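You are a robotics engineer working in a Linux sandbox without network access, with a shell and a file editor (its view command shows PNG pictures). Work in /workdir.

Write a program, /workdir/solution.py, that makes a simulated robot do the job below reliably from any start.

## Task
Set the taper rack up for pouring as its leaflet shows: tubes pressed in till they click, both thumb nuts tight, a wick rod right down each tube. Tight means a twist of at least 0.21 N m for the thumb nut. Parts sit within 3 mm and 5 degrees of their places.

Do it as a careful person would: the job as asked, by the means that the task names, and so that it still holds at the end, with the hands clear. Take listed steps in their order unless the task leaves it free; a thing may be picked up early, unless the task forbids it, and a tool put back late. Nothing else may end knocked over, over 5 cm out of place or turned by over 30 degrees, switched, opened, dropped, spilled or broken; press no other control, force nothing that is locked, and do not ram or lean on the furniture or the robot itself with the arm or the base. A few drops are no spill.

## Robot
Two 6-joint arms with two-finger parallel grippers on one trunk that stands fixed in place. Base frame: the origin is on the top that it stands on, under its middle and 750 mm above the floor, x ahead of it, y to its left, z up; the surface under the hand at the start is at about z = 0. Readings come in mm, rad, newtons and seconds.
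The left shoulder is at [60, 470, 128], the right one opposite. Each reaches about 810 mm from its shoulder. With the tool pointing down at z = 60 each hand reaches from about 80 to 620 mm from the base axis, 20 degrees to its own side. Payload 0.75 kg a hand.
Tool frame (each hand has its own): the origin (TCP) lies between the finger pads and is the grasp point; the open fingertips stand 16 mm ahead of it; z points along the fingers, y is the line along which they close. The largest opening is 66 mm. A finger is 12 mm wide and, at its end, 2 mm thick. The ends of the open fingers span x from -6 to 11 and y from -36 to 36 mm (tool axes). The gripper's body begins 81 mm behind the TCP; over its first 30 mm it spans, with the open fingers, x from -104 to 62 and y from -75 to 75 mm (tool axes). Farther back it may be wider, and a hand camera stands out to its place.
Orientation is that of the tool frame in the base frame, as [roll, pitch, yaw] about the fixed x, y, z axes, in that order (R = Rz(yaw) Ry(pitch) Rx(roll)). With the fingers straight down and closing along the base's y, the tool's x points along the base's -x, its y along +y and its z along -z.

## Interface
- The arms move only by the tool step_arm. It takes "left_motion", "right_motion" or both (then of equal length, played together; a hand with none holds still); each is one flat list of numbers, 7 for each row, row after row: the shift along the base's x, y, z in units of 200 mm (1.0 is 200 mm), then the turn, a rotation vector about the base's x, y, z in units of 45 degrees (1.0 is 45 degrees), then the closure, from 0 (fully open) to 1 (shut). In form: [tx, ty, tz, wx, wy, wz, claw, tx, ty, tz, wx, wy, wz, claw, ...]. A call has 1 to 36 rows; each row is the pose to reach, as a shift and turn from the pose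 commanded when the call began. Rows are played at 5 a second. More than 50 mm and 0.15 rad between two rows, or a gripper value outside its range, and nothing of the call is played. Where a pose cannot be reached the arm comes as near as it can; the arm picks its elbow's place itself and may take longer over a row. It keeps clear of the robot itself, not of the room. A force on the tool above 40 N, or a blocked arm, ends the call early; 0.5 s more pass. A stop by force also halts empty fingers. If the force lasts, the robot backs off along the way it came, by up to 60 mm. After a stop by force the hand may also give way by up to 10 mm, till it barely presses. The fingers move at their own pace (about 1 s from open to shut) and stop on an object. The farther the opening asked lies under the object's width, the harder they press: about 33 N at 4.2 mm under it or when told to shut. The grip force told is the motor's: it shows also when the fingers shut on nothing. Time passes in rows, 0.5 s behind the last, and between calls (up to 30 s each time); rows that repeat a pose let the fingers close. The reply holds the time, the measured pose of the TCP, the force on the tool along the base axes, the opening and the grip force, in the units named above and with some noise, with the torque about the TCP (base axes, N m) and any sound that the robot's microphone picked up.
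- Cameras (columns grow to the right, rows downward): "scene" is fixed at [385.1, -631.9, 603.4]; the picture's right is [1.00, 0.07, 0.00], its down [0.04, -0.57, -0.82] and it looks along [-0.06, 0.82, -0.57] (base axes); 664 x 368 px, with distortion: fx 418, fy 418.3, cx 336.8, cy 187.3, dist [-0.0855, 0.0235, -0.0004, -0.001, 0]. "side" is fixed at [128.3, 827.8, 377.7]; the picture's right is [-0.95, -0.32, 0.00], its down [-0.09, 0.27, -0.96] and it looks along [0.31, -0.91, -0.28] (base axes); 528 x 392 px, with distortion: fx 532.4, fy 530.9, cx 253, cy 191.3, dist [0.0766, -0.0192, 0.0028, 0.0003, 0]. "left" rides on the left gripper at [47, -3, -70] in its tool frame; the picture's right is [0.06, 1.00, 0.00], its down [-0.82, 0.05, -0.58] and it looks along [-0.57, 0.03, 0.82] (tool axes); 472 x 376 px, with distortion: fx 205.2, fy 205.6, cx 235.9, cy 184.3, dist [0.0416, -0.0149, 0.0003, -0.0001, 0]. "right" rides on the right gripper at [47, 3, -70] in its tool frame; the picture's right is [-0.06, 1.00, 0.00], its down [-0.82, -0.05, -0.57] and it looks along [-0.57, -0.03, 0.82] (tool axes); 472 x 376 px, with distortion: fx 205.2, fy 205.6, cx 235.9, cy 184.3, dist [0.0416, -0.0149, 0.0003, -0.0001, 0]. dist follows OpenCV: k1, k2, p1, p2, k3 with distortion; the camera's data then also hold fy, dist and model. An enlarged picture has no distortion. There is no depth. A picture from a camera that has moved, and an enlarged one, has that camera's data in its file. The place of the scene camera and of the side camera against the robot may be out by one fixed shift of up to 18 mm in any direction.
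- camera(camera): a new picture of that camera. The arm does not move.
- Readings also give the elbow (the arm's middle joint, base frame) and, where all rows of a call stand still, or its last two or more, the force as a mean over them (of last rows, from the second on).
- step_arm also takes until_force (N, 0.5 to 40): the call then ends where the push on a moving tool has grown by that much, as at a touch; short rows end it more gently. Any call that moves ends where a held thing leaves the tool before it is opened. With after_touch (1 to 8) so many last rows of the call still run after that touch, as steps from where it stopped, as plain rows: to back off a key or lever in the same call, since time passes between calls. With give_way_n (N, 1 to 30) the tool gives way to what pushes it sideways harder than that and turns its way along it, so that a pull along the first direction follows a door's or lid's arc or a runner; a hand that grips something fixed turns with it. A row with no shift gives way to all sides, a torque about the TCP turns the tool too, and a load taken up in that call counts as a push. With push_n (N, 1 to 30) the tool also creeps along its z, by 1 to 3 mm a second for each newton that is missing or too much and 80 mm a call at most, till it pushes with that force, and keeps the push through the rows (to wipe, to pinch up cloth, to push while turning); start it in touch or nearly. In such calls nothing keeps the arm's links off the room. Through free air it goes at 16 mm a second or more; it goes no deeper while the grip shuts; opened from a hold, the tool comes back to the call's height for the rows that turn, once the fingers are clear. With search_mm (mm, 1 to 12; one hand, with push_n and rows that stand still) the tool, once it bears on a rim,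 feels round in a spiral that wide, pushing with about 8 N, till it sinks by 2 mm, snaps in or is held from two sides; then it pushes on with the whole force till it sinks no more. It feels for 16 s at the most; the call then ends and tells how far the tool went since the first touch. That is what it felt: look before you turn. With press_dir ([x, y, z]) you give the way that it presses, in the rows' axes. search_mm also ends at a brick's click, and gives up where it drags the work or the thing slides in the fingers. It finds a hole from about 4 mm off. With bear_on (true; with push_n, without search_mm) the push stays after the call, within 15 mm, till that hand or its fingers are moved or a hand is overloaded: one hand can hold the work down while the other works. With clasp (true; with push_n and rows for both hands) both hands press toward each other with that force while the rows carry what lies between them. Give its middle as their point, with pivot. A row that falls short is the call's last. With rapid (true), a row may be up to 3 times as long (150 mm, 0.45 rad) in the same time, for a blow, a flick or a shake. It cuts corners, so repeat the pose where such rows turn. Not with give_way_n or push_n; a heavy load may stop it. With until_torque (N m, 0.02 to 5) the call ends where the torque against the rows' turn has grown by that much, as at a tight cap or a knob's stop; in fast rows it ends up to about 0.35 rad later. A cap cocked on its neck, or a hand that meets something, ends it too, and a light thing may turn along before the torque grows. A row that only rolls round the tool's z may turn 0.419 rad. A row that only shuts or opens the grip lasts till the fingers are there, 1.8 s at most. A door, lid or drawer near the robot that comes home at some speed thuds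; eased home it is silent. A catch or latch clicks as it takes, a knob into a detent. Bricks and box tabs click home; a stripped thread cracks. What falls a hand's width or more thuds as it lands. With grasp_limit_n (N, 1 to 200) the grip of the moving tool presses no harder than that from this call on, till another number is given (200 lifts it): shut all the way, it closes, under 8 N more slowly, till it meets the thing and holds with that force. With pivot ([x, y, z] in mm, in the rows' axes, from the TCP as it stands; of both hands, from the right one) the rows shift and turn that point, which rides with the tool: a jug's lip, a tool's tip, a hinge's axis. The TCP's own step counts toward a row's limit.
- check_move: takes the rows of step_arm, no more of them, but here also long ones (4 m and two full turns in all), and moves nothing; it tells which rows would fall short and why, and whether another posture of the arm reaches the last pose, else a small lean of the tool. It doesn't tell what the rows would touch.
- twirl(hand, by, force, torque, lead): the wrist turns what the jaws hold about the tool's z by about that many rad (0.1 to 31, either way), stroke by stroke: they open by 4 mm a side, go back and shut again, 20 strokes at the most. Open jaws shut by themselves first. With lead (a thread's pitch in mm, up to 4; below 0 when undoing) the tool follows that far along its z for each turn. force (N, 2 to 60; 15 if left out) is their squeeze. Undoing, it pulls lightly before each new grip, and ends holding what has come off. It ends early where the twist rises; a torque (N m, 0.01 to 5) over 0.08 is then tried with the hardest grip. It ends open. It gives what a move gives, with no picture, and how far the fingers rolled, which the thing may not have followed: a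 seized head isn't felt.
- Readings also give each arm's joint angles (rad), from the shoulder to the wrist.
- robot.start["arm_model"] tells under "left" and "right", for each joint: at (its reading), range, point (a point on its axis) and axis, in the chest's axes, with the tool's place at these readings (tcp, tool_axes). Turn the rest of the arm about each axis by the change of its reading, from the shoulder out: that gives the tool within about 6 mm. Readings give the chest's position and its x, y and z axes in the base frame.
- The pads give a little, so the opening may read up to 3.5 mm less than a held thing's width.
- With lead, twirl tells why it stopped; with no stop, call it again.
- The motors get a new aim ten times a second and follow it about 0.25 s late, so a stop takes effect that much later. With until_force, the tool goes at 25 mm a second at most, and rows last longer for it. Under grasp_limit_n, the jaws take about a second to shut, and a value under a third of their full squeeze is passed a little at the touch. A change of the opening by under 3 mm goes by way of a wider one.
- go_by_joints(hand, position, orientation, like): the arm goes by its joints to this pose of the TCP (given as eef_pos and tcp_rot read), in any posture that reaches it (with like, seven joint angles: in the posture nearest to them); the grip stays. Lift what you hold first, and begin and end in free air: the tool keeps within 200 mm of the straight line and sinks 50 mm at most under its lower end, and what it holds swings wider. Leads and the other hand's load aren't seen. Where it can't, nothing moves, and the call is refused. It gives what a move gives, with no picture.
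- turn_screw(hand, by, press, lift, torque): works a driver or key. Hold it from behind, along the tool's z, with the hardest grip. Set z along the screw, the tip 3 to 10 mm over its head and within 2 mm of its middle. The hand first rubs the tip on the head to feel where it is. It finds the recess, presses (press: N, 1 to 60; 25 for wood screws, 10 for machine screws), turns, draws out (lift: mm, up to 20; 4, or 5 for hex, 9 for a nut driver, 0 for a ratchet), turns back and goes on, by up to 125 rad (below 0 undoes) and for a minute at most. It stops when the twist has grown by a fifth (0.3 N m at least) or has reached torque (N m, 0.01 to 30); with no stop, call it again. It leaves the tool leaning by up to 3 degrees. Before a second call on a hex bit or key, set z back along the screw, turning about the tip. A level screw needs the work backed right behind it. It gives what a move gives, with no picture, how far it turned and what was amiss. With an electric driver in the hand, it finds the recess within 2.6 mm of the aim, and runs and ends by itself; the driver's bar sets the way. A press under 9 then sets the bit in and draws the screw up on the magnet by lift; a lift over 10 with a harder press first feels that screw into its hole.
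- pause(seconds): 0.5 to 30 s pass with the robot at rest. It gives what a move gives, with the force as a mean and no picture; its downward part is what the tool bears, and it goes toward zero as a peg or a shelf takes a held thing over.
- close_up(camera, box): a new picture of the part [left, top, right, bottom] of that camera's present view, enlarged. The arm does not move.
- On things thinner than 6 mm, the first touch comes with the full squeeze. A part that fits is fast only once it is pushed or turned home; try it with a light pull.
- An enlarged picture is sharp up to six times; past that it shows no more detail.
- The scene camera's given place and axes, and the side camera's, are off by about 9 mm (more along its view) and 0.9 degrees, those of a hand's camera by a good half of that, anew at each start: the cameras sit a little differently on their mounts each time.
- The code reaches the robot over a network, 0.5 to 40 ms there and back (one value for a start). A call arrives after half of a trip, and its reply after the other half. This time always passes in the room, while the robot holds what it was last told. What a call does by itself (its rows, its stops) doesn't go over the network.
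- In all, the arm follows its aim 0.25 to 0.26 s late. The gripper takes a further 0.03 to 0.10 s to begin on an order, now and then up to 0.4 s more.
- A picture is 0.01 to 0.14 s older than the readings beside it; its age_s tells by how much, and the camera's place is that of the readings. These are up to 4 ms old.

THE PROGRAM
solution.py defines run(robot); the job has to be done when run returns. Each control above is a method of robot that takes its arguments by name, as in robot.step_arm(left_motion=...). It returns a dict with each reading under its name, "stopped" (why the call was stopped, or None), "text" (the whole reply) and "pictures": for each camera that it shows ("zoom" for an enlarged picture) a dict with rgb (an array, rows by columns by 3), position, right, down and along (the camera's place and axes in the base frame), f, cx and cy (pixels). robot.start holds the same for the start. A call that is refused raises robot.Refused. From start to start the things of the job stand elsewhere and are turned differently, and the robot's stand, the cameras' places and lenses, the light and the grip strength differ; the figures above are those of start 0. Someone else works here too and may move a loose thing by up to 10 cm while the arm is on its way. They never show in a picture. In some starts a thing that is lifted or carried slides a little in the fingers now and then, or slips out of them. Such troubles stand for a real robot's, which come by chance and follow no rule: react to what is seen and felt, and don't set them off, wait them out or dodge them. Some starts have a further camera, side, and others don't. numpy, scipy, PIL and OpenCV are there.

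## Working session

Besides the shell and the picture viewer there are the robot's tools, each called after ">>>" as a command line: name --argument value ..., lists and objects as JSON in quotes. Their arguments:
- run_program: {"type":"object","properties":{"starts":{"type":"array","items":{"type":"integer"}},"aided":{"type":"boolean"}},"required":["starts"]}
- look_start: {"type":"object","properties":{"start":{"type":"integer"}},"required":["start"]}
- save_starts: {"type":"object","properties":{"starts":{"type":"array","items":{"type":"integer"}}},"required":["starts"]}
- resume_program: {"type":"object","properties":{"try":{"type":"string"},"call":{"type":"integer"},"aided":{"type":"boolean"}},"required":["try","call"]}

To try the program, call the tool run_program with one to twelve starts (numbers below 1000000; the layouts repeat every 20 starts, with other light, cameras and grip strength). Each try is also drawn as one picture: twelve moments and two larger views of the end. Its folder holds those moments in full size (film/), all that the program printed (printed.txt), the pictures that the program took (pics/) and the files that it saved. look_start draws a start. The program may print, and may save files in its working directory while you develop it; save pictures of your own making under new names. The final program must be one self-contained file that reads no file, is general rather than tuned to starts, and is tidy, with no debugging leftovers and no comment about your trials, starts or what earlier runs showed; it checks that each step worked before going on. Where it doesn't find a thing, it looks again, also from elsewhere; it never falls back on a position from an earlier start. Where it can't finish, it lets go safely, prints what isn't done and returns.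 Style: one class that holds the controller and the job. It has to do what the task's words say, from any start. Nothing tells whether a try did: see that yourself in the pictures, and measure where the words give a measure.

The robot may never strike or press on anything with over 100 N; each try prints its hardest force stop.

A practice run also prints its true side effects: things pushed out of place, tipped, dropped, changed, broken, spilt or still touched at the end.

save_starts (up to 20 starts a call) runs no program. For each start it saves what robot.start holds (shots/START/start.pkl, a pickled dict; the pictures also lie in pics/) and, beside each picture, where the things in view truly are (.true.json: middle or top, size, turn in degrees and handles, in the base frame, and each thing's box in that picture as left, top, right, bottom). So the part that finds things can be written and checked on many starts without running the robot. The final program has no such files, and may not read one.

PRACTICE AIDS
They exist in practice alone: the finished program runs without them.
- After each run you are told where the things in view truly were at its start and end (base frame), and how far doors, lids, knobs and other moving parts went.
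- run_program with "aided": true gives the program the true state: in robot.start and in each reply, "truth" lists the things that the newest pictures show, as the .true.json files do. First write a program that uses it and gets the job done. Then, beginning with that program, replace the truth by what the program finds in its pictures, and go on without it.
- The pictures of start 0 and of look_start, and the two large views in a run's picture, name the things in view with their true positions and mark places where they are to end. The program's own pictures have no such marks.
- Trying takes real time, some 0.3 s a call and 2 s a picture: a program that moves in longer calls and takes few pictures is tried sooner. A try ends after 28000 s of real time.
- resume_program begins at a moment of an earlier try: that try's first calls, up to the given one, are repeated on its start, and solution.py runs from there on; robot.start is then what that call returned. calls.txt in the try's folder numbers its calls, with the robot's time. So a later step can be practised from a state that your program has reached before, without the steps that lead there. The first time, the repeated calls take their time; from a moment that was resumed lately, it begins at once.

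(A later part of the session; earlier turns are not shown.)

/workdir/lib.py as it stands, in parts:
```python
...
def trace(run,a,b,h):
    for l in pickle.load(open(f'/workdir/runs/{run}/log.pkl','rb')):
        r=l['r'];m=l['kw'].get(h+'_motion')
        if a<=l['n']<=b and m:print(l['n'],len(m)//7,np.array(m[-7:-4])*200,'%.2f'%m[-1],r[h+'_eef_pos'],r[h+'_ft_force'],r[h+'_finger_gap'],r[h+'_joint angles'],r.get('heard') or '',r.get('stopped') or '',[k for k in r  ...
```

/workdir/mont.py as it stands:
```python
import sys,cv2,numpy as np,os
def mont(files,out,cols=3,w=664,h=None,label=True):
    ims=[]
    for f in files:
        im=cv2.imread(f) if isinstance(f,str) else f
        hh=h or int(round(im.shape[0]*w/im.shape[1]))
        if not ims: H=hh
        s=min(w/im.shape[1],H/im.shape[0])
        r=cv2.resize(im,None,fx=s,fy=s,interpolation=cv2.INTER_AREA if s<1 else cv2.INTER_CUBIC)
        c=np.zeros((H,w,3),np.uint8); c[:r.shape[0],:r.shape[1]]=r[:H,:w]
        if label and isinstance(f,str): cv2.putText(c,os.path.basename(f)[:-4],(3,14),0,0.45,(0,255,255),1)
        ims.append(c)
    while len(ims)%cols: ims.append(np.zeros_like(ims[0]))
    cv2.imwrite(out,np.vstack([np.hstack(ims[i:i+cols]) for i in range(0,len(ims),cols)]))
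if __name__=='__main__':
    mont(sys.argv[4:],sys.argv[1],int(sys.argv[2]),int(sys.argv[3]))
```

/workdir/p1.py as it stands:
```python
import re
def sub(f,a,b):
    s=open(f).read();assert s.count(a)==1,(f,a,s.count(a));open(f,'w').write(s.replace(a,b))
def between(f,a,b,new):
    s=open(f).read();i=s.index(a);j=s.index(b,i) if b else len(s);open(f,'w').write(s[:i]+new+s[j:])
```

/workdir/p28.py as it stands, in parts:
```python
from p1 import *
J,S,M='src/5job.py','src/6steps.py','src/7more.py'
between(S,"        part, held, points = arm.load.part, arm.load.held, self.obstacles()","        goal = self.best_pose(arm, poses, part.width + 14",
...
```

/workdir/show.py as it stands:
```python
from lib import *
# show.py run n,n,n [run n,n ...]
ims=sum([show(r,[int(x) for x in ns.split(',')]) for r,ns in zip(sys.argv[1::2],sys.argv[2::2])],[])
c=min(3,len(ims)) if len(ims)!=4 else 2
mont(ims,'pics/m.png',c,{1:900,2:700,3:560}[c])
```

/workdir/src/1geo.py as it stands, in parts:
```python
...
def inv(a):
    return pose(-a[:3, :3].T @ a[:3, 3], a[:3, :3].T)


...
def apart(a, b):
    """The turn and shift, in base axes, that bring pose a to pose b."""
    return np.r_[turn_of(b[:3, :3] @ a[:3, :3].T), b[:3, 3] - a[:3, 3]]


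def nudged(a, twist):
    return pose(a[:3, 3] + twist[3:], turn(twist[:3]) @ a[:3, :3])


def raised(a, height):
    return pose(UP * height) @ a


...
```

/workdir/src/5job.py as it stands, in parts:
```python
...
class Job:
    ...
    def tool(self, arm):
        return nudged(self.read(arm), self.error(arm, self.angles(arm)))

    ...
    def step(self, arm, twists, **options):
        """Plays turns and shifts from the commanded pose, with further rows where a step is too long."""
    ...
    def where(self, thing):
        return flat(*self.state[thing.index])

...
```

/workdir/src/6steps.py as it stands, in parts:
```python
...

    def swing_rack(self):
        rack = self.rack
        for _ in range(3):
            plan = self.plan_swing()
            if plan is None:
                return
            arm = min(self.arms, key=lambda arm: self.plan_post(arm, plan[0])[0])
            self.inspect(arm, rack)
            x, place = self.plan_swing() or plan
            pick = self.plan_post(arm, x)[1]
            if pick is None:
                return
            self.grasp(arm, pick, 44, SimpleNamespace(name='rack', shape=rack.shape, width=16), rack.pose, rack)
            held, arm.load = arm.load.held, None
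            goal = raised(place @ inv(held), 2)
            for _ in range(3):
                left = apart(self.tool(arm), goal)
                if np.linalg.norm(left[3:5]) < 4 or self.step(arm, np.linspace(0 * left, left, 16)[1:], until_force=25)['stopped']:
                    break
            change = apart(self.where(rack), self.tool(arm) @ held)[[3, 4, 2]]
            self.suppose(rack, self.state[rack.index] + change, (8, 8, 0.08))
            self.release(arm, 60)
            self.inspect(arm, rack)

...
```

```bash
cd /workdir; python3 - <<'E'
for r in ('038_start120','039_start120'):
    L=[l.split() for l in open(f'runs/{r}/calls.txt')]
    t=0;o=[]
    for l in L:
        tt=float(l[1]);n=l[3]
        o.append({'camera':f'\n{l[0]}C','close_up':'Z','go_by_joints':'J'}.get(n,'%.1f'%(tt-t)));t=tt
    print(r,' '.join(o).replace('\n','|'))
E
```

```text
038_start120 2.3 |2C |3C Z 1.6 |6C 2.2 |8C 2.3 |10C |11C Z 1.7 |14C 2.1 |16C 3.7 3.1 |19C 3.6 3.9 |22C Z 3.1 |25C Z 2.9 2.3 |29C Z 3.7 |32C 3.9 |34C 3.7 |36C 2.1 3.9 |39C Z 1.4 2.7 2.0 |44C Z 2.3 2.2 2.2 1.3 3.5 3.5 3.5 1.3 2.1 0.9 1.3 4.6 2.4 |59C Z 2.0 1.3 |63C Z 2.3 2.2 1.3 2.1 1.6 3.1 5.2 |72C Z 2.3 2.1 2.1 3.6 2.0 2.1 1.7 3.2 |82C Z 1.6 1.4 |86C Z 2.3 2.2 1.4 2.1 1.5 3.1 5.3 |95C Z 2.7 2.1 2.1 3.5 1.1 2.1 1.7 3.3 |105C Z 1.8 1.3 |109C Z 2.3 2.3 1.3 2.1 1.5 3.3 5.7 |118C Z 2.9 2.2 3.1 1.1 2.1 1.4 3.5 |127C Z 1.8 1.3 |131C Z 2.3 2.2 1.3 2.2 1.5 3.3 5.8 |140C Z 2.8 2.1 2.1 2.1 3.6 1.1 2.2 1.2 3.5 |151C Z 5.1 2.1 |155C Z 2.6 2.3 1.6 2.1 1.7 4.5 |163C Z 5.4 1.1 2.1 2.2 3.1 1.1 2.1 |172C Z 4.0 |175C Z 2.9 |178C Z 2.3 2.3 1.1 2.1 1.7 2.1 J |187C Z Z 1.8 2.1 3.1 0.9 2.1 1.1 3.3 0.8 1.9 3.4 1.1 3.3 0.7 1.9 3.3 1.1 3.3 0.7 1.9 3.3 1.1 3.3 0.7 2.0 3.3 1.1 3.3 0.7 1.9 3.3 1.1 3.3 0.7 2.1 4.1 1.1 3.4 0.7 2.1 3.4 1.1 2.1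 3.9 4.0 J |235C Z |237C Z 1.9 2.2 2.2 2.1 0.7 1.3 1.1 1.1 2.1 |248C Z 2.7 |251C Z 3.1 2.3 |255C Z 2.4 2.3 1.3 2.1 2.2 2.7 7.0 2.1 3.3 1.1 2.1 1.6 3.7 3.9 |271C Z 2.8 |274C Z 2.4 2.1 2.1 2.3 1.3 2.1 1.8 4.5 J |285C Z Z 2.4 2.2 2.1 2.1 3.2 1.1 2.1 1.1 J |297C Z |299C Z 1.9 1.8 2.1 2.1 2.2 2.1 1.3 1.9 3.3 0.8 2.1 3.3 1.1 3.3 0.7 1.9 3.5 1.1 3.4 0.7 1.9 3.4 1.1 3.3 0.7 2.2 3.3 1.1 3.3 0.7 1.9 3.4 1.1 3.3 0.7 2.1 3.3 1.1 3.3 0.7 2.0 2.6 2.4 2.1 1.9 J |347C Z |349C Z 2.7 2.1 2.2 2.1 0.7 1.3 1.1 1.1 2.1 2.7 J |362C Z |364C Z 2.1 1.6 2.1 2.1 2.1 2.1 0.8 1.3 1.1 1.1 2.2 |377C Z 4.5 |380C Z 3.9 0.9 |384C Z 2.3 2.3 1.3 2.1 1.6 2.7 |392C Z Z 1.8 1.2 2.1 2.3 2.9 1.8 1.1 2.1 4.1 |404C Z |406C Z 3.8 |409C Z 3.3 0.9 |413C Z 2.3 2.1 2.2 1.3 2.1 1.6 2.3 |422C Z Z 1.9 1.1 2.1 2.3 3.0 1.7 0.7 1.1 2.1 4.1 |435C Z |437C Z 3.6 |440C Z 2.8 1.0 |444C Z 2.2 2.2 2.2 1.3 2.1 1.5 2.4 |453C Z Z 1.7 1.1 2.1 2.4 2.9 1.3 1.1 2.1 |464C Z 2.7 |467C Z 2.6 0.9 |471C Z 2.3 2.1 2.2 1.3 2.1 1.5 1.9 |480C Z Z 1.3 1.1 2.1 2.9 1.2 1.1 2.1 |490C Z 1.7 3.9
039_start120 2.4 |2C |3C Z 1.8 |6C 2.1 |8C 2.3 |10C |11C Z 1.7 |14C 2.1 |16C 4.0 3.1 |19C 3.8 3.9 |22C Z 3.3 |25C Z 3.1 2.3 |29C Z 3.9 |32C 4.2 |34C 3.9 |36C 2.2 3.9 |39C Z 1.5 2.7 2.1 |44C Z 2.5 2.2 1.5 3.5 3.5 3.7 1.3 2.2 1.3 2.9 |56C Z 5.8 2.3 |60C Z 2.1 1.4 |64C Z 2.4 2.2 1.4 2.1 1.5 3.1 5.1 |73C Z 2.9 2.2 3.2 1.1 2.1 2.0 3.1 |82C Z 2.0 1.3 |86C Z 2.4 2.1 2.3 1.3 2.1 1.6 3.1 5.6 |96C Z 3.0 2.1 2.1 3.4 1.5 2.2 1.7 3.3 |106C Z 2.0 1.3 |110C Z 2.4 2.2 1.3 2.2 1.5 3.3 5.2 |119C Z 3.1 2.1 2.1 3.6 1.1 2.1 1.5 3.6 |129C Z 1.9 1.3 |133C Z 2.4 2.3 1.3 2.1 1.5 3.3 5.9 |142C Z 3.0 2.2 2.1 2.1 3.8 1.1 2.1 1.2 3.5 |153C Z 5.1 2.1 |157C Z 1.7 1.5 4.7 |162C Z 3.7 |165C 3.2 |167C 1.3 |169C Z 5.1 2.1 |173C Z 2.6 2.2 1.3 2.1 1.7 4.5 |181C Z 5.4 1.3 2.1 2.1 3.1 1.1 2.1 |190C Z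 4.0 |193C Z 3.0 |196C Z 2.3 2.3 1.3 2.1 1.8 2.1 J |205C Z Z 1.7 2.2 2.1 3.7 0.9 2.3 1.1 3.3 0.7 1.9 3.3 1.2 3.3 0.7 1.9 3.3 1.1 3.3 0.7 1.9 3.3 1.1 3.3 0.7 1.9 3.3 1.1 3.3 0.7 1.9 3.3 1.2 3.3 0.7 1.9 3.3 1.1 3.3 0.7 1.9 3.2 1.1 2.1 6.1 J |253C Z |255C Z 1.9 2.2 2.2 2.0 0.8 1.3 1.1 1.1 2.1 |266C Z 2.6 |269C Z 3.0 2.3 |273C Z 2.3 2.3 1.1 2.1 2.1 2.7 7.0 2.1 3.2 1.1 2.1 1.5 3.8 3.9 |289C Z 2.7 |292C Z 2.4 2.1 2.1 2.3 1.3 2.1 1.7 4.5 J |303C Z Z 2.2 2.1 2.1 3.4 0.9 1.3 1.1 3.3 0.7 1.9 3.3 1.1 3.3 0.7 1.9 3.3 1.1 3.3 0.8 1.9 3.4 1.1 3.3 0.7 1.9 3.3 1.1 3.3 0.7 1.9 3.3 1.1 3.3 0.7 2.1 3.4 1.0 3.4 0.7 2.1 3.9 1.2 2.1 4.1 J |351C Z |353C Z 2.7 2.3 3.1 2.1 2.1 2.1 0.7 1.3 1.4 1.1 2.1 |366C Z 5.2 |369C Z 4.2 0.9 |373C Z 2.4 2.3 1.3 2.1 1.5 2.7 |381C Z Z 2.0 1.1 2.1 2.3 3.0 1.6 0.8 1.1 2.1 4.1 |394C Z |396C Z 3.8 |399C Z 4.0 0.9 |403C Z 2.4 2.2 1.3 2.2 1.5 2.5 |411C Z Z 1.9 1.1 2.2 2.3 2.9 1.7 0.7 1.1 2.1 3.9 |424C Z |426C Z 3.9 |429C Z 3.1 0.9 |433C Z 2.4 2.3 1.3 2.2 1.5 2.3 |441C Z Z 1.7 1.1 2.2 2.3 2.9 1.2 1.1 2.1 |452C Z 2.9 |455C Z 2.8 0.9 |459C Z 2.4 2.3 1.3 2.1 1.5 1.9 |467C Z Z 1.4 1.1 2.1 2.1 2.9 1.3 1.2 2.1 |478C Z 1.3 3.9
```

```bash
cd /workdir; python3 - <<'E'
from lib import *
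trace('039_start120',46,56,'right');trace('039_start120',46,56,'left')
trace('037_start61',40,62,'right');
E
grep -v "TRUE" runs/039_start120/out.txt | sed -n 18,36p | cut -c1-200
```

```text
46 8 [3.72 4.71 0.29] 0.33 [417.7, -47.1, 78.9] [-1.3, -0.9, 1.2] 44.0 [0.88, 0.627, 0.0, 1.147, -0.031, 1.187, 0.216]   []
47 7 [ -0.19   0.35 -33.42] 0.33 [417.9, -46.8, 46.4] [0.8, 0.2, 2.1] 44.0 [0.88, 0.661, 0.0, 1.199, -0.031, 1.101, 0.218]   []
48 2 [0. 0. 0.] 1.00 [417.6, -47.4, 44.6] [-0.9, -1.6, 5.4] 15.9 [0.88, 0.661, 0.0, 1.204, -0.031, 1.1, 0.218]   []
49 15 [-55.11  10.77   1.21] 1.00 [389.2, -47.6, 44.0] [14.3, 8.8, 2.4] 15.8 [0.944, 0.602, 0.0, 1.314, -0.11, 1.056, 0.593]   []
50 15 [-26.94  11.13   1.77] 1.00 [374.7, -46.3, 43.9] [13.6, 4.2, 2.2] 15.9 [0.967, 0.592, 0.0, 1.332, -0.105, 1.073, 0.607]   []
51 15 [-12.48   9.89   1.82] 1.00 [367.4, -45.0, 43.6] [8.2, -8.8, 2.1] 16.1 [0.979, 0.588, 0.0, 1.335, -0.099, 1.086, 0.583]   []
52 2 [0. 0. 0.] 0.09 [340.7, -28.5, 43.4] [2.9, -4.3, -0.3] 60.9 [1.031, 0.588, 0.0, 1.335, -0.08, 1.091, 0.565]   []
53 8 [ 0.88  3.6  66.41] 0.09 [321.7, -12.4, 97.0] [0.3, 0.7, -2.4] 59.8 [1.075, 0.534, 0.0, 1.244, -0.065, 1.215, 0.55]   []
54 4 [ 0.8   1.39 62.42] 0.09 [322.7, -9.8, 171.2] [-2.0, -4.3, -1.9] 59.8 [1.075, 0.52, 0.0, 1.018, -0.061, 1.457, 0.534]   []
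55 12 [55.99 28.5   4.54] 0.00 [378.1, 18.5, 177.9] [-3.2, -5.0, -1.7] 66.1 [0.997, 0.586, 0.0, 0.916, -0.01, 1.292, 1.361]   []
40 16 [  95.59  393.74 -107.94] 0.00 [387.8, -3.8, 167.8] [-3.3, -5.3, -1.7] 65.8 [0.953, 0.592, 0.0, 0.925, 0.012, 1.354, 0.445]   []
43 5 [ 89.8  -55.05   6.17] 0.33 [477.5, -59.4, 173.1] [-5.5, -4.5, -2.2] 44.0 [0.77, 0.686, 0.0, 0.742, 0.023, 1.449, 0.019]   []
44 7 [ -4.48   1.93 -88.1 ] 0.33 [473.4, -55.0, 93.4] [0.9, 1.1, 1.7] 44.0 [0.784, 0.679, 0.0, 1.021, 0.01, 1.169, 0.031]   []
47 8 [  5.42  -3.04 -13.76] 0.33 [477.8, -57.1, 76.3] [0.6, 0.1, 1.4] 44.0 [0.775, 0.695, 0.0, 1.049, 0.016, 1.122, 0.028]   []
48 8 [-0.8   0.9   3.34] 0.33 [475.8, -57.5, 78.3] [-3.0, -3.3, 0.1] 44.0 [0.78, 0.691, 0.0, 1.047, 0.007, 1.134, 0.033]   []
49 8 [0.97 1.05 1.07] 0.33 [477.2, -57.7, 78.9] [-1.7, -2.1, 0.5] 44.0 [0.775, 0.695, 0.0, 1.042, 0.014, 1.138, 0.024]   []
50 8 [-0.12  0.9   0.44] 0.33 [478.0, -56.2, 80.5] [-1.6, -1.1, 0.6] 44.0 [0.777, 0.7, 0.0, 1.025, 0.014, 1.148, 0.028]   []
51 7 [ -1.78   0.58 -34.78] 0.33 [475.5, -54.6, 46.0] [1.1, 0.3, 1.7] 44.0 [0.782, 0.724, 0.0, 1.1, 0.012, 1.047, 0.037]   []
52 2 [0. 0. 0.] 1.00 [477.3, -56.8, 43.9] [1.1, 2.1, 4.0] 15.7 [0.778, 0.724, 0.0, 1.107, 0.01, 1.04, 0.037]   []
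53 15 [-67.81 -27.89   0.64] 1.00 [420.0, -85.7, 43.4] [9.9, 9.0, 0.6] 15.8 [0.857, 0.518, 0.0, 1.478, -0.131, 0.881, 0.497]   []
54 15 [-10.93   0.91   1.22] 1.00 [412.3, -88.4, 43.4] [12.9, 8.1, -0.9] 15.7 [0.862, 0.501, 0.0, 1.508, -0.124, 0.878, 0.504]   []
55 15 [-3.22  3.62  1.27] 1.00 [409.1, -89.3, 43.6] [7.2, 2.8, -4.7] 15.7 [0.864, 0.499, 0.0, 1.51, -0.117, 0.892, 0.501]   []
56 2 [0. 0. 0.] 0.09 [409.5, -89.2, 43.7] [1.2, 1.1, 1.0] 60.2 [0.864, 0.497, 0.0, 1.51, -0.119, 0.888, 0.501]   ['right hand out of reach, approached as far as the arm can']
57 8 [ 1.57  3.63 65.84] 0.09 [393.1, -76.5, 99.0] [0.9, 0.2, -1.8] 60.2 [0.908, 0.422, 0.0, 1.44, -0.119, 1.025, 0.529]   []
58 4 [ 0.14  0.43 75.16] 0.09 [393.9, -74.8, 174.7] [0.5, 0.5, -1.9] 60.2 [0.909, 0.38, 0.0, 1.25, -0.108, 1.257, 0.504]   []
59 5 [-33.85  65.64  -9.07] 0.00 [361.3, -9.8, 176.7] [-3.0, -4.1, -1.3] 66.2 [0.99, 0.555, 0.0, 0.949, 0.005, 1.424, 0.792]   []
62 16 [ -74.49 -390.02  105.06] 0.00 [290.8, -396.7, 285.8] [1.9, 1.4, 1.5] 66.2 [0.286, -0.382, 0.0, 1.763, 0.026, 1.74, -0.024]   []
#40 t55 locate right rack True 0.89 [424.33  66.07  84.97] moved [-0.03  0.04 -0.06 -0.56 -0.35  0.12]
#45 t61   spot 0.87 [-0.07 -0.16 -0.05  0.9  -1.24  1.01]
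#46 t64   settle 1 [ 0.08 -0.41 -0.59] stretch 539 tilt 10
#48 t67   grasp miss [-0.17  0.06  0.23  1.18  0.08 -0.18] held [-73.34  81.03  58.11]
#53 t81   lift 45 [  1.27  -0.06   2.55 -19.03  15.85  53.52] gap 59.8 grip 0.1 F [ 0.3  0.7 -2.4]
#57 t86 locate right rack True 0.89 [398.06  66.24  72.74] moved [0.16 0.07 1.62 2.55 6.99 0.16]
#61 t94 locate left tube block True 0.94 [440.09 319.77  15.61] moved [-0.02  0.03 -0.04  0.11 -0.02 -0.48]
#61 t94   spot 0.77 [ 0.14  0.06 -0.   -0.15 -0.21 -0.15]
#61 t94   spot 0.63 [-0.22 -0.09  0.   -0.15  0.26  0.04]
#61 t94   spot 0.80 [-0.15  0.3   0.    0.28  0.26 -0.08]
#61 t94   spot 0.78 [ 0.13  0.26 -0.    0.28 -0.2  -0.07]
#65 t97   spot 0.85 [ 0.22  0.2   0.   -0.07  0.42  0.97]
#66 t100   settle 1 [ 0.03 -0.81 -0.19] stretch 387 tilt 10
#68 t103   grasp miss [ 0.54 -0.08 -0.05  0.14  1.67  0.16] held [ -2.82   0.16 -15.56]
#69 t105   lift 45 [-0.07  0.17 -0.05 -0.06 -0.14 45.95] gap 21.1 grip 33.1 F [ 1.5 -0.3 -3. ]
#74 t115 locate left rack True 0.95 [397.22  66.32  73.07] moved [-0.07  0.05  0.42 -0.64  0.64  0.18]
#74 t115   load 0.84 [-0.3   0.49 -0.    1.04 -0.36  0.13] tip [13.09 -1.42 78.96] lean 10.2
#76 t120   settle 2 [-0.11 -0.34 -1.96] stretch 552 tilt 10
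#77 t123    step_arm STOP stopped in row 13 (left hand): until_force HEARD snap
```

```bash
cd /workdir; cat > p30.py <<'E'
from p1 import *
f='src/6steps.py'
between(f,'            goal = raised(place @ inv(held), 2)\n','            change = apart(self.where(rack)','''            self.drag(arm, raised(place @ inv(held), 2))
''')
sub(f,'''    def swing_rack(self):''','''    def drag(self, arm, goal):
        """Draws what the fingers hold over the table toward a tool pose, and then takes the pull off again."""
        aim = self.tool(arm)
        for _ in range(3):
            left = apart(self.tool(arm), goal)
            if np.linalg.norm(left[3:5]) < 4:
                break
            if self.step(arm, np.linspace(0 * left, left, 16)[1:], until_force=25)['stopped']:
                return
            aim = nudged(aim, left)
        self.step(arm, np.linspace(np.zeros(6), apart(aim, self.tool(arm)), 5)[1:])

    def swing_rack(self):''')
E
python3 p30.py; grep -v "TRUE\|  spot\|settle\|lift \|over stud\|stroke" runs/033_start103/out.txt | sed -n '1p;12,110p' | cut -c1-230
```

```text
drops {('tube', 3): (0, 0.63), ('nut', 2): (0, 0.35), ('rod', 3): (2, 0.83)}
#50 t69   grasp miss [0.47 0.11 0.36 1.72 1.37 1.6 ] held [ -3.5    0.15 -15.55]
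#52 t73    step_arm STOP None HEARD thud
Trying again: the tube has left the fingers.
#52 t73 ===== set_tube
#55 t76 locate left rack True 0.93 [388.99  52.72  93.4 ] moved [-0.2   0.06  0.5  -2.87  1.76 -1.34]
seat tube -60 None
seat tube -20 None
seat tube 20 None
seat tube 60 None
#66 t80 locate left tube block True 0.90 [449.89 299.02   3.99] moved [-0.   -0.02 -0.09 -0.03 -0.13  0.37]
Trying again: the tube is no longer where it was seen.
#72 t86 ===== set_tube
#75 t89 locate left tube block True 0.89 [450.02 298.76   4.02] moved [-0.01 -0.03  0.05  0.22 -0.35  0.23]
Trying again: the tube is no longer where it was seen.
#81 t95 ===== set_tube
#84 t98 locate left tube block True 0.89 [449.88 298.82   4.  ] moved [-0.   -0.03 -0.01 -0.06  0.06  0.29]
#91 t107   grasp miss [ 0.    0.56  0.24 -0.17 -0.72  0.28] held [ -5.17   0.02 -16.05]
#97 t119 locate left rack True 0.90 [387.55  51.92  92.97] moved [ 0.09 -0.   -0.03 -0.81  2.66 -0.3 ]
#97 t119   load 0.88 [ 0.16 -0.18  0.   -0.26 -0.01 -0.18] tip [18.51  0.15 77.18] lean 14.1
#102 t132    step_arm STOP stopped in row 15 (left hand): until_force HEARD snap
#102 t132   sink (26, 9) [ -0.     0.46 -16.93] F [ 0.4 -0.3 -6.3] latched 1
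#104 t135 ===== set_tube
#108 t140 locate left tube block True 0.91 [450.25 299.05   3.59] moved [ 0.01 -0.02 -0.04  0.38  0.09  0.33]
Trying again: the tube is no longer where it was seen.
#114 t146 ===== set_tube
#117 t148 locate left tube block True 0.91 [450.21 299.17   3.6 ] moved [ 0.02 -0.02  0.02  0.02  0.19  0.13]
Trying again: the tube is no longer where it was seen.
#123 t154 ===== set_tube
#126 t156 locate left tube block True 0.91 [450.04 298.71   3.57] moved [-0.   -0.01 -0.03 -0.19 -0.51  0.07]
#133 t165   grasp miss [-0.05  0.02 -0.29 -1.1  -0.35  0.22] held [ -0.84  -0.07 -15.83]
forced drop tube [422. 268. 121.]
Trying again: the tube has left the fingers.
#138 t171 ===== set_tube
#141 t174 locate left rack True 0.90 [388.78  52.71  92.83] moved [-0.08 -0.    0.07  0.35 -1.85 -0.8 ]
seat tube -20 None
seat tube 20 None
seat tube 60 None
#150 t178 locate left tube block True 0.89 [449.37 298.99   3.39] moved [ 0.01 -0.01  0.   -0.16  0.1   0.26]
Trying again: the tube is no longer where it was seen.
#156 t183 ===== set_tube
#159 t185 locate left tube block True 0.92 [449.5  299.04   3.39] moved [ 0.01 -0.01  0.    0.19  0.07  0.09]
#166 t194   grasp miss [ 0.25  0.32 -0.25 -2.37  0.94 -1.25] held [ -2.65  -0.05 -16.75]
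#172 t206 locate left rack True 0.88 [388.84  52.72  92.56] moved [ 0.09 -0.01 -0.24  0.1   0.23  0.17]
#172 t206   load 0.87 [-0.33 -0.6  -0.   -0.92  0.62  0.39] tip [ 5.24  0.4  78.52] lean 4.1
#177 t218    step_arm STOP stopped in row 15 (left hand): until_force HEARD snap
#177 t218   sink (26, 9) [  0.19   0.2  -16.81] F [ 0.4  0.3 -5.4] latched 2
#179 t222 ===== set_tube
#183 t226 locate left tube block True 0.88 [449.78 299.15   3.35] moved [ 0.03  0.13 -0.03 -0.16  0.14  0.32]
#190 t235   grasp miss [-0.05  0.42  0.05 -2.14 -0.83 -3.66] held [ -0.91  -0.12 -18.74]
#196 t247 locate left rack True 0.82 [389.62  52.78  92.53] moved [-0.02 -0.11  0.03  0.17 -0.97 -0.22]
#196 t247   load 0.88 [-0.13 -0.31  0.   -0.62  0.14  0.86] tip [-1.19  0.54 76.4 ] lean -0.5
#202 t262    step_arm STOP stopped in row 15 (left hand): until_force HEARD snap
#202 t262   sink (26, 9) [ -0.19   0.81 -15.52] F [-0.7  1.4 -0.6] latched 3
#204 t265 ===== set_tube
#208 t269 locate left tube block True 0.94 [449.66 298.58   3.17] moved [-0.02 -0.03 -0.09 -0.04 -0.62  0.21]
Trying again: the tube is no longer where it was seen.
#214 t275 ===== set_tube
#217 t277 locate left tube block True 0.93 [449.71 298.9    3.07] moved [ 0.   -0.04 -0.1   0.2   0.36  0.31]
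Trying again: the tube is no longer where it was seen.
#223 t283 ===== set_tube
#226 t285 locate left tube block True 0.92 [449.69 298.71   3.16] moved [-0.01 -0.03  0.11  0.06 -0.22  0.07]
Trying again: the tube is no longer where it was seen.
#232 t291 ===== set_tube
#235 t292 locate left tube block True 0.92 [449.67 298.75   3.15] moved [ 0.01 -0.03 -0.01  0.06  0.07  0.07]
Trying again: the tube is no longer where it was seen.
#241 t298 ===== set_tube
#244 t300 locate left tube block True 0.93 [449.56 298.8    3.16] moved [ 0.   -0.03  0.02 -0.03  0.07  0.1 ]
#248 t309   scan tube [304.08  50.14   0.  ] (350, 150) 8.3s 0.26 [408.   5.  44.] [ 0.63 -0.3  -0.72]; 0.26 [453.  12.  19.] [-0.9   0.32  0.3 ]; 0.25 [436.  42.  20.] [-0.91  0.23  0.34]; 0.25 [438.  -7.  24.] [ 0.88 -0.4  -0.27
#252 t317   scan tube [408.11   5.5   43.6 ] (230, 25) 7.9s 0.20 [435. -17.  14.] [ 0.05 -1.    0.02]; 0.19 [436. -25.  15.] [-0.06  1.    0.04]; 0.18 [434.   9.  14.] [-0.05  1.   -0.01]; 0.17 [433.  29.  15.] [ 0.05 -1.   -0.03]
#252 t317   confirm None
#256 t327   scan tube [452.98  12.18  19.34] (230, 25) 8.2s 0.18 [433.  21.  14.] [-0.05  1.    0.  ]; 0.18 [474.  -1.  12.] [-1.    0.    0.05]; 0.17 [432.  24.  14.] [ 0.05 -1.   -0.  ]; 0.17 [432.  39.  14.] [ 0.05 -1.    0.01]
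#256 t327   confirm None
#260 t337   scan tube [436.14  41.56  20.45] (230, 25) 8.0s 0.19 [435.  27.  12.] [ 0.05 -1.   -0.01]; 0.19 [434.  60.  12.] [-0.05  1.    0.  ]; 0.18 [436.  16.  11.] [-0.06  1.    0.01]; 0.15 [431.  57.  11.] [ 0.05 -1.    0.01]
#260 t337   confirm None
#264 t347   scan tube [280.    50.14   0.  ] (350, 150) 9.0s 0.23 [423.   1.  32.] [-0.92  0.38  0.08]; 0.23 [414.   2.  35.] [ 0.81 -0.35 -0.48]; 0.23 [399.  50.  67.] [-0.28 -0.19  0.94]; 0.23 [418.   7.  32.] [ 0.1   0.99 -0.02
#268 t356   scan tube [399.31  49.55  66.76] (230, 25) 8.9s 0.18 [434.  25.  13.] [ 0.05 -1.   -0.04]; 0.17 [400.  37. 117.] [-0.72 -0.69 -0.02]; 0.16 [394.  54. 115.] [ 0.05 -1.    0.02]; 0.14 [423.  36.  25.] [-0.81 -0.42  0.42]
#268 t356   confirm None
#272 t365   scan tube [430.    50.14   0.  ] (350, 150) 9.5s 0.28 [437. -33.  11.] [ 0.04 -1.   -0.01]; 0.26 [435.  28.  14.] [ 0.04 -1.    0.  ]; 0.24 [435.  48.  12.] [-0.04  1.   -0.03]; 0.22 [436.  -6.  13.] [ 0.09 -0.99 -0.06
#277 t377   scan tube [437.47 -33.44  10.97] (230, 25) 11.9s 0.23 [435.  -7.  17.] [ 0.04 -1.    0.  ]; 0.21 [435. -21.  17.] [-0.04  1.    0.01]; 0.21 [435. -22.  17.] [ 0.03 -1.    0.06];
#277 t377   confirm None
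#282 t391   scan tube [280.   201.01   0.  ] (350, 150) 13.9s 0.27 [395.  58.  66.] [-0.15 -0.35  0.93]; 0.27 [390.  84.  66.] [-0. -0.  1.]; 0.26 [400.  66.  68.] [0.04 0.04 1.  ]; 0.24 [413.  58.  49.] [-0.22  0.12  0.97];
#286 t400   scan tube [389.98  83.73  66.32] (230, 25) 10.5s 0.17 [393.  80. 120.] [-0.69 -0.72 -0.01]; 0.17 [389.  56.  64.] [-0.01  0.01  1.  ]; 0.15 [416.  99.  30.] [-0.4  -0.92  0.03]; 0.15 [413.  81.  51.] [-0.44  0.16  0.89
#286 t400   confirm None
#290 t409   scan tube [227.45  55.12   7.28] (230, 25) 8.7s 0.23 [220.  55.   7.] [-0.52 -0.86  0.  ]; 0.22 [233.  76.   7.] [-0.52 -0.85  0.  ]; 0.21 [205.  30.   7.] [-0.52 -0.85  0.01]; 0.21 [224.  62.   7.] [ 0.52  0.85 -0.  ]
#290 t409   confirm (array([207.08,  62.21,   2.98]), array([-0.52, -0.86,  0.01]))
#290 t409   plan_grip left 12 inf None 0.0s
#290 t409   plan_grip right 12 inf None 0.0s
#290 t409   plan_grip left 100 14.8 ('lean 95 tilt 5', array([-14.06,  -0.  , -14.22])) 0.1s
#290 t409   plan_grip right 100 14.7 ('lean -85 tilt 5', array([-14.04,  -0.  , -26.78])) 0.1s
Trying again: the tube is no longer where it was seen.
#297 t423 ===== set_tube
#300 t429 locate left rack True 0.87 [388.52  53.09  92.59] moved [-0.09  0.09  0.11 -0.22  0.67 -0.71]
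seat tube 60 None
#305 t433 locate left tube block True 0.92 [449.09 299.12   3.09] moved [-0.01 -0.01 -0.06  0.06  0.09  0.33]
Trying again: the tube is no longer where it was seen.
#311 t439 ===== set_tube
#314 t440 locate left tube block True 0.91 [448.99 299.     3.13] moved [-0.   -0.01  0.05 -0.09 -0.13 -0.1 ]
Trying again: the tube is no longer where it was seen.
#320 t446 ===== set_tube
```

```bash
cd /workdir; grep -v "TRUE" runs/033_start103/out.txt | awk '/^#66 /,/^#91 /' | cut -c1-200; python3 show.py 033_start103 65,66,69,70,183,208,211,212,214
```

```text
#66 t80 locate left tube block True 0.90 [449.89 299.02   3.99] moved [-0.   -0.02 -0.09 -0.03 -0.13  0.37]
#66 t80   spot 0.83 [ 0.35 -0.2   0.   -0.53 -0.7   0.03]
#66 t80   spot 0.61 [-1.1  -1.61 -0.   -4.21  3.67 -0.01]
#66 t80   spot 0.82 [ 0.19  0.16  0.    0.04 -0.26  0.07]
#66 t80   spot 0.82 [ 0.34  0.02  0.   -0.08 -0.74 -0.04]
#70 t84   spot 0.39 [ 0.03 -0.08 -0.    0.13 -0.2   0.1 ]
Trying again: the tube is no longer where it was seen.
#72 t86 ===== set_tube
#75 t89 locate left tube block True 0.89 [450.02 298.76   4.02] moved [-0.01 -0.03  0.05  0.22 -0.35  0.23]
#75 t89   spot 0.82 [ 0.26 -0.17 -0.   -0.5  -0.58  0.01]
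#75 t89   spot 0.55 [-1.03 -1.92 -0.   -3.98  3.78  0.  ]
#75 t89   spot 0.82 [ 0.11  0.16  0.   -0.03 -0.08  0.03]
#75 t89   spot 0.79 [ 0.29 -0.01  0.   -0.11 -0.56 -0.  ]
#79 t93   spot 0.41 [-0.01  0.28 -0.    5.18  2.88  2.  ]
Trying again: the tube is no longer where it was seen.
#81 t95 ===== set_tube
#84 t98 locate left tube block True 0.89 [449.88 298.82   4.  ] moved [-0.   -0.03 -0.01 -0.06  0.06  0.29]
#84 t98   spot 0.82 [ 0.3  -0.18  0.   -0.49 -0.59  0.01]
#84 t98   spot 0.43 [-1.09 -0.53 -0.   -0.7   3.17 -0.02]
#84 t98   spot 0.83 [ 0.07  0.17  0.   -0.   -0.08  0.13]
#84 t98   spot 0.80 [ 0.34  0.01  0.   -0.05 -0.67 -0.05]
#88 t101   spot 0.83 [-0.39 -0.29  0.    0.73 -0.89  2.12]
#89 t104   settle 1 [ 0.57  0.59 -1.35] stretch 434 tilt 15
#91 t107   grasp miss [ 0.    0.56  0.24 -0.17 -0.72  0.28] held [ -5.17   0.02 -16.05]
```

View /workdir/pics/m.png

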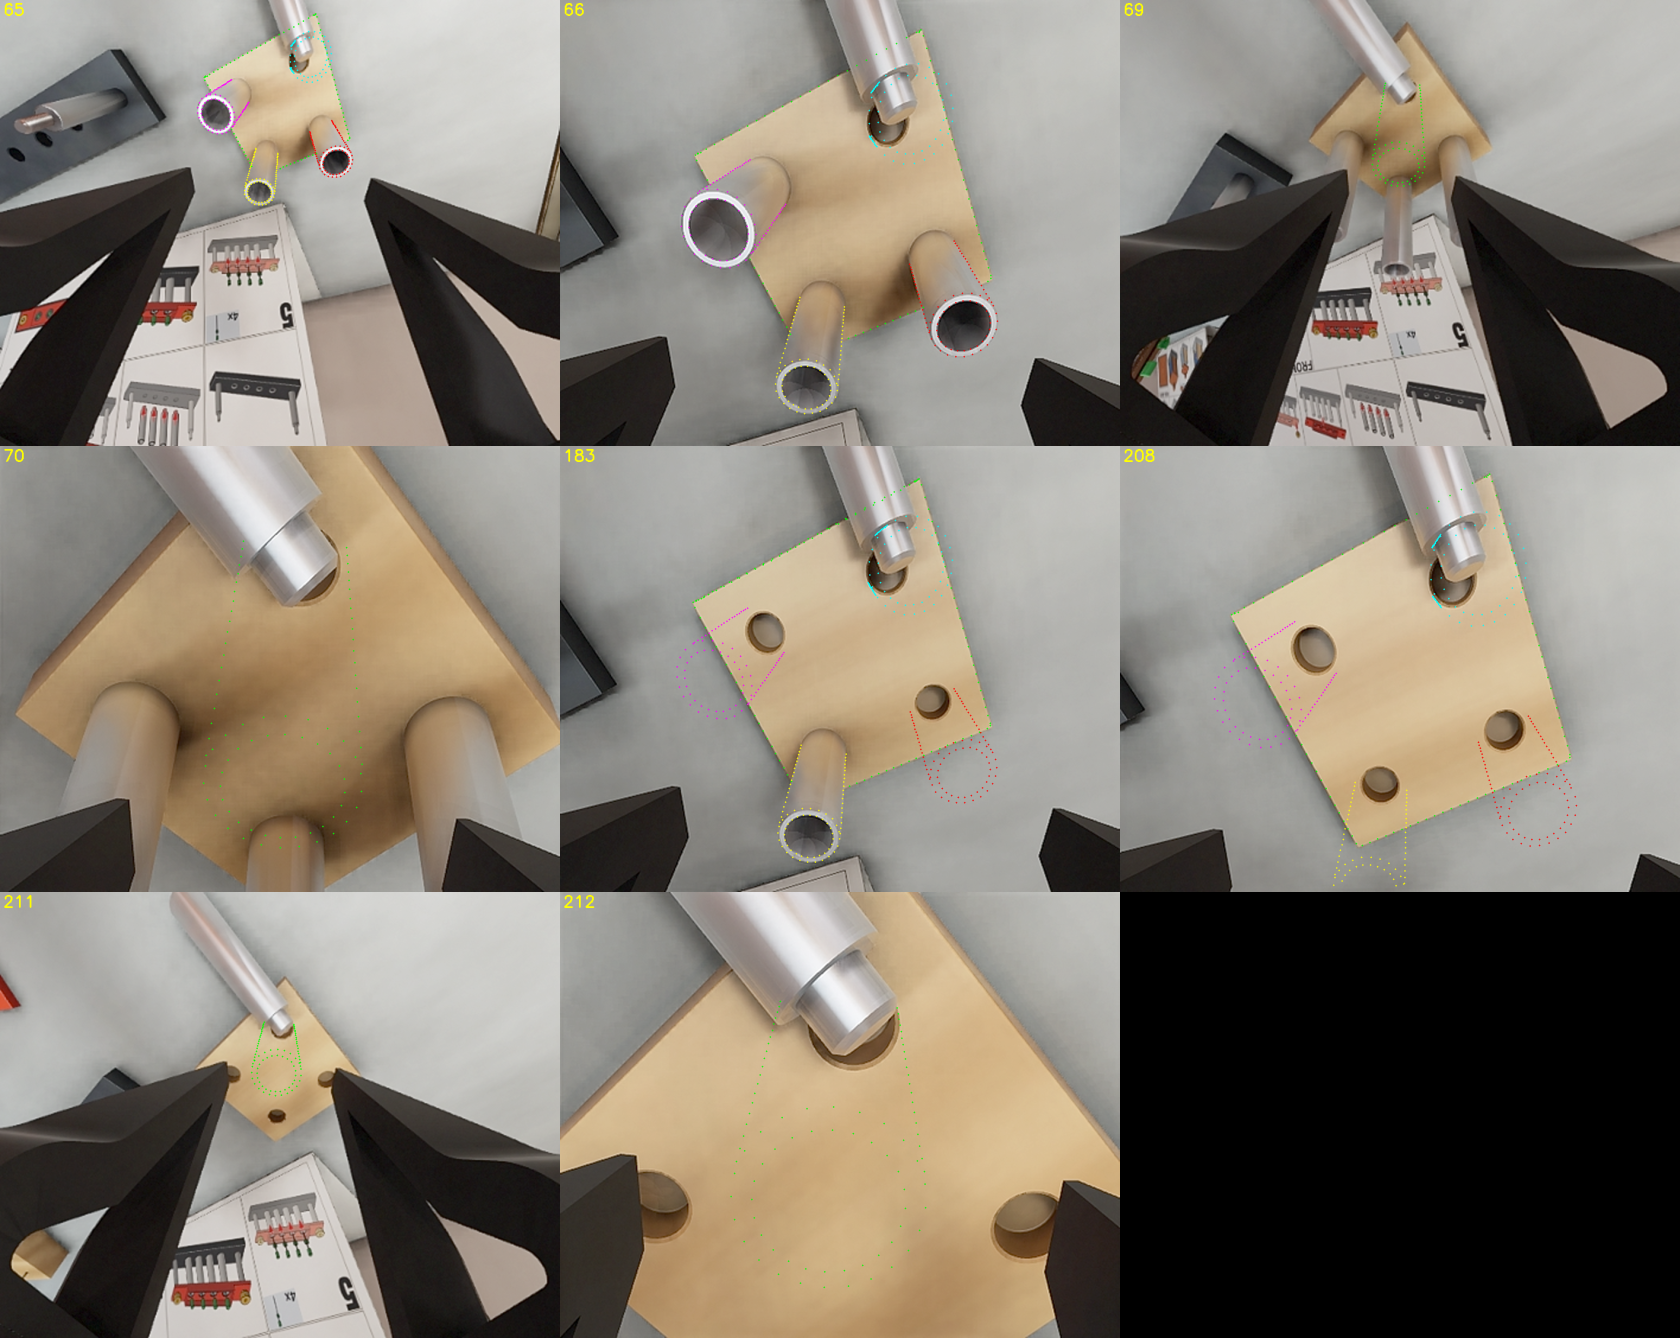

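```bash
cd /workdir; grep -v "TRUE\|  spot\|settle\|lift \|over stud\|stroke\|locate" runs/033_start118/out.txt | cut -c1-170 | head -70; echo; grep -v "TRUE\|settle\|lift \|over stud\|stroke" runs/033_start104/out.txt | awk '/forced drop rod/,0' | cut -c1-150 | head -42; grep -n "seat rod" runs/033_start104/out.txt -B1 | tail -22
```

```text
drops {('tube', 4): (2, 0.98), ('nut', 2): (3, 0.69), ('rod', 2): (3, 0.78)}
#0 t0 ===== survey
#39 t52 ===== set_tube
#52 t75   grasp miss [ 0.37  0.23 -0.04  1.06  0.5  -1.75] held [112.42  47.65  15.86]
#72 t110   grasp miss [-0.13  0.17  0.04  0.53 -0.24 -1.82] held [  0.56  -0.05 -17.35]
#78 t122   load 0.84 [-0.54 -1.25 -0.   -1.04  0.58  0.82] tip [-0.1   0.81 77.8 ] lean -1.1
#82 t133    step_arm STOP stopped in row 14 (left hand): until_force HEARD snap
#82 t133   sink (26, 9) [  0.89   0.46 -16.31] F [ 0.5 -0.8  1.2] latched 1
#84 t136 ===== set_tube
#96 t152   grasp miss [ 0.27 -0.11  0.1   0.36  1.06 -0.97] held [ -0.01   0.08 -16.18]
#102 t164   load 0.86 [-0.94 -2.05  0.   -1.4   0.69  0.85] tip [-1.75 -0.38 78.9 ] lean -2.0
#105 t172    step_arm STOP stopped in row 14 (left hand): until_force HEARD snap
#105 t172   sink (26, 9) [  0.67   0.48 -14.01] F [ 0.3  0.1 -3.6] latched 2
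#107 t175 ===== set_tube
#119 t191   grasp miss [-0.24  0.18  0.43 -0.49 -0.43  0.12] held [  0.4   -0.1  -15.47]
#125 t203   load 0.83 [-0.63 -0.49  0.   -0.68  0.54  0.87] tip [ 0.3   0.23 79.65] lean -0.6
#129 t213    step_arm STOP stopped in row 16 (left hand): until_force HEARD snap
#129 t213   sink (26, 9) [  0.92  -0.3  -16.5 ] F [ 1.1 -1.5 -3.3] latched 3
#131 t217 ===== set_tube
#143 t232   grasp miss [-0.04  0.28 -0.13 -0.84 -0.74 -2.01] held [ -0.91  -0.05 -16.85]
forced drop tube [324. 178. 238.]
#147 t240    step_arm STOP None HEARD thud
Trying again: the tube has left the fingers.
#149 t242 ===== set_tube
seat tube 60 None
#161 t258   scan tube [324.55 182.7    0.  ] (350, 150) 9.3s 0.26 [366. 172.  14.] [0.1  0.99 0.03]; 0.24 [220. 186.  11.] [-0.47 -0.89  0.  ]; 0.24 [366. 172.  15.] [-0.
#165 t266   scan tube [365.86 172.03  14.18] (230, 25) 9.3s 0.20 [369. 196.  14.] [-0.09 -1.    0.01]; 0.19 [368. 189.  14.] [0.08 1.   0.01]; 0.19 [365. 154.  14.] [ 0.0
#165 t266   confirm (array([350.43, 192.28,   7.54]), array([0.07, 1.  , 0.  ]))
#165 t266   plan_grip left 12 20.9 ('lean 50 tilt 40', array([ -6.44,  -0.  , -17.98])) 0.0s
#165 t266   plan_grip right 12 inf None 0.0s
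#165 t266   plan_grip left 100 16.5 ('lean 95 tilt 13', array([-13.31,  -2.83, -57.18])) 0.1s
#165 t266   plan_grip right 100 36.2 ('lean -130 tilt 40', array([ -6.56,  -0.  , -82.12])) 0.1s
#171 t280    step_arm STOP stopped in row 6 (left hand): until_force HEARD None
Trying again: the fingers met something on the way down.
#173 t283 ===== set_tube
seat tube 60 None
#185 t299   scan tube [350.43 192.28   0.  ] (350, 150) 9.1s 0.25 [318. 117.  69.] [-0.03  0.14  0.99]; 0.25 [316.  97. 120.] [-0.01 -1.    0.01]; 0.25 [365. 173.  13.] [
#189 t308   scan tube [318.08 116.88  69.32] (230, 25) 9.4s 0.18 [342.  94.  47.] [-0.4   0.26  0.88]; 0.16 [317. 109.  69.] [-0.02 -0.22  0.98]; 0.16 [316.  94. 118.] [-
#189 t308   confirm None
#193 t317   scan tube [365.32 172.66  13.3 ] (230, 25) 8.3s 0.20 [369. 196.  13.] [-0.08 -1.   -0.  ]; 0.19 [368. 185.  13.] [0.08 1.   0.01]; 0.19 [364. 155.  16.] [ 0.1
#193 t317   confirm None
#197 t328   scan tube [318.56  90.03 114.93] (230, 25) 9.3s 0.22 [316.  70.  73.] [-0.07 -0.18  0.98]; 0.16 [316.  76. 115.] [0.08 1.   0.01]; 0.16 [319. 111. 116.] [0.07
#197 t328   confirm (array([312.68,  68.18,  71.46]), array([-0.08, -0.2 ,  0.98]))
#197 t328   plan_grip left 12 2.2 ('lean 5 tilt 9', array([  0.81,   0.6 , -14.57])) 0.1s
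#197 t328   plan_grip right 12 inf None 0.0s
#205 t342   grasp miss [ 0.08  0.1   0.03 -0.83  0.65 -2.07] held [ -1.85  -0.06 -15.61]
#206 t344    step_arm STOP None HEARD pop
#211 t354   lean 4.8 -> 5.8 centre [288.29  91.65 212.86] tilt 1.3
Trying again: the tube has left the fingers.
#216 t369 ===== set_tube
seat tube 60 None
#228 t386   scan tube [322.45 180.75   0.  ] (350, 150) 10.0s 0.35 [328. 151.  66.] [ 0.   -0.03  1.  ]; 0.27 [219. 186.  11.] [-0.45 -0.89  0.  ]; 0.26 [364. 139.  25.] 
#232 t395   scan tube [328.02 150.97  66.36] (230, 25) 8.3s 0.42 [328. 152.  68.] [-0.02 -0.01  1.  ]; 0.20 [330. 142.  69.] [-0.06  0.21  0.98]; 0.20 [346. 149.  44.] [-
#232 t395   confirm (array([328.08, 151.18,  66.51]), array([ 0.  , -0.01,  1.  ]))
#232 t395   plan_grip left 12 1.4 ('lean -0 tilt 0', array([  1.64,   1.14, -15.47])) 0.1s
#232 t395   plan_grip right 12 inf None 0.0s
#241 t414   grasp miss [ 0.19  0.02  0.13 -0.31  1.76  2.98] held [  1.09  -0.15 -14.43]
#247 t427   lean -0.4 -> -0.4 centre [287.49  90.77 209.23] tilt 2.3
#252 t441   load 0.87 [-0.21  0.15  0.   -0.19 -0.23 -0.22] tip [ 1.12  0.56 81.79] lean -0.2
#257 t454    step_arm STOP stopped in row 14 (left hand): until_force HEARD snap
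#257 t454   sink (26, 9) [  0.31   0.34 -15.49] F [ 1.7 -1.  -5.1] latched 3
#259 t457 ===== press_tubes
#270 t478    step_arm STOP stopped in row 14 (left hand): until_force HEARD pop
#270 t478   sink (24, 11) [ -0.04   0.81 -12.41] F [-0.5 -0.2  1.3] latched 2
#281 t499    step_arm STOP stopped in row 13 (left hand): until_force HEARD pop
#281 t499   sink (24, 11) [  0.26   0.8  -11.54] F [-0.1  0.8 -0.6] latched 1
#291 t518    step_arm STOP stopped in row 14 (left hand): until_force HEARD None
#291 t518   sink (24, 11) [ -1.37   0.29 -12.21] F [-0.5 -0.5  0.9] latched 1
#300 t536   sink (24, 11) [ -0.02   0.46 -25.4 ] F [ 0.4 -1.   1.1] latched 1
#313 t560    step_arm STOP stopped in row 14 (left hand): until_force HEARD None

forced drop rod [363.  26. 275.]
#495 t818    step_arm STOP None HEARD thud
Trying again: the rod has left the fingers.
#497 t820 ===== set_rod
#501 t827 locate left rack True 0.78 [388.43  82.19  81.66] moved [ 0.   -0.14  0.02  1.77  0.4   0.12]
#503 t827   spot 0.47 [-1.33 -0.26  0.   -0.76 -0.54 -1.04]
seat rod -60 None
#505 t827   spot 0.40 [ 1.46 -0.27 -0.    0.43  0.19  2.71]
seat rod -20 None
#509 t835 locate right rod block True 0.96 [ 421.59 -151.81    4.42] moved [-0.   -0.01  0.41  0.29  0.11 -0.41]
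#509 t835   spot 0.15 [ 4.04 -0.19  0.   -0.29 -7.04  0.06]
#509 t835   spot 0.56 [-0.45 -0.01 -0.    0.03  0.85  0.01]
#509 t835   spot 0.78 [ 1.67 -0.86 -0.   -1.44 -3.06 -0.01]
#509 t835   spot 0.42 [-0.57 -4.23 -0.   -7.37  0.91 -0.09]
#513 t839   spot 0.17 [ 0.11  0.04 -0.    0.51 -0.89 -0.14]
Trying again: the rod is no longer where it was seen.
#514 t841 ===== set_rod
#517 t844 locate right rod block True 0.96 [ 421.5  -151.8     4.43] moved [ 0.01  0.01  0.01 -0.11  0.04 -0.19]
#517 t844   spot 0.19 [-2.35 -0.44 -0.   -0.75  4.1  -0.  ]
#517 t844   spot 0.55 [ 2.3   1.6  -0.    2.44 -3.92 -0.08]
#517 t844   spot 0.82 [ 1.69 -0.83  0.   -1.39 -3.14 -0.04]
#517 t844   spot 0.42 [ 0.24 -3.13 -0.   -5.44 -0.41 -0.07]
#521 t848   spot 0.18 [0.09 0.05 0.   2.   0.09 2.6 ]
Trying again: the rod is no longer where it was seen.
#522 t849 ===== set_rod
#525 t852 locate right rod block True 0.96 [ 421.68 -151.8     4.44] moved [ 0.   -0.01  0.01  0.25  0.01 -0.2 ]
#525 t852   spot 0.13 [ 4.2  -0.33  0.   -0.57 -7.31  0.06]
#525 t852   spot 0.55 [ 1.41  0.04  0.    0.08 -2.45 -0.09]
#525 t852   spot 0.78 [ 1.7  -0.8  -0.   -1.37 -3.1  -0.02]
#525 t852   spot 0.48 [ 0.24  0.52  0.    0.87 -0.49 -0.03]
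#529 t856   spot 0.18 [0.15 0.11 0.   2.73 0.21 3.19]
Trying again: the rod is no longer where it was seen.
#530 t858 ===== set_rod
#533 t861 locate right rod block True 0.96 [ 421.72 -151.79    4.42] moved [-0.   -0.   -0.01  0.07  0.01 -0.25]
#533 t861   spot 0.14 [ 2.75 -0.5   0.   -0.87 -4.8   0.01]
#533 t861   spot 0.57 [ 1.81  0.8  -0.    1.33 -3.15 -0.06]
#533 t861   spot 0.80 [ 1.7  -0.89 -0.   -1.5  -3.13 -0.03]
#533 t861   spot 0.50 [ 0.27 -0.93 -0.   -1.55 -0.39 -0.05]
#537 t865   spot 0.21 [0.11 0.05 0.   3.03 0.6  3.46]
Trying again: the rod is no longer where it was seen.
#538 t867 ===== set_rod
#541 t870 locate right rod block True 0.96 [ 421.74 -151.9     4.45] moved [-0.01 -0.01  0.03  0.06 -0.13 -0.07]
300-#446 t745   spot 0.78 [-0.71 -0.58  0.    0.09  0.91  1.64]
301:seat rod 60 [0.1 0.9 1.6]
--
318-#476 t790   spot 0.82 [ 0.03 -0.51  0.   -0.79 -0.29  1.53]
319:seat rod 20 [-0.8 -0.3  1.5]
--
337-#503 t827   spot 0.47 [-1.33 -0.26  0.   -0.76 -0.54 -1.04]
338:seat rod -60 None
339-#505 t827   spot 0.40 [ 1.46 -0.27 -0.    0.43  0.19  2.71]
340:seat rod -20 None
--
403-#581 t920   spot 0.79 [-0.2  -0.82 -0.   -1.31 -0.05  0.6 ]
404:seat rod -20 [-1.3 -0.1  0.6]
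--
472-#640 t1033   spot 0.53 [ 0.45 -0.64 -0.   -0.47 -0.69 -2.98]
473:seat rod -60 None
--
500-#689 t1125   spot 0.74 [0.21 0.12 0.   1.68 0.13 3.38]
501:seat rod -60 [1.7 0.1 3.4]
```

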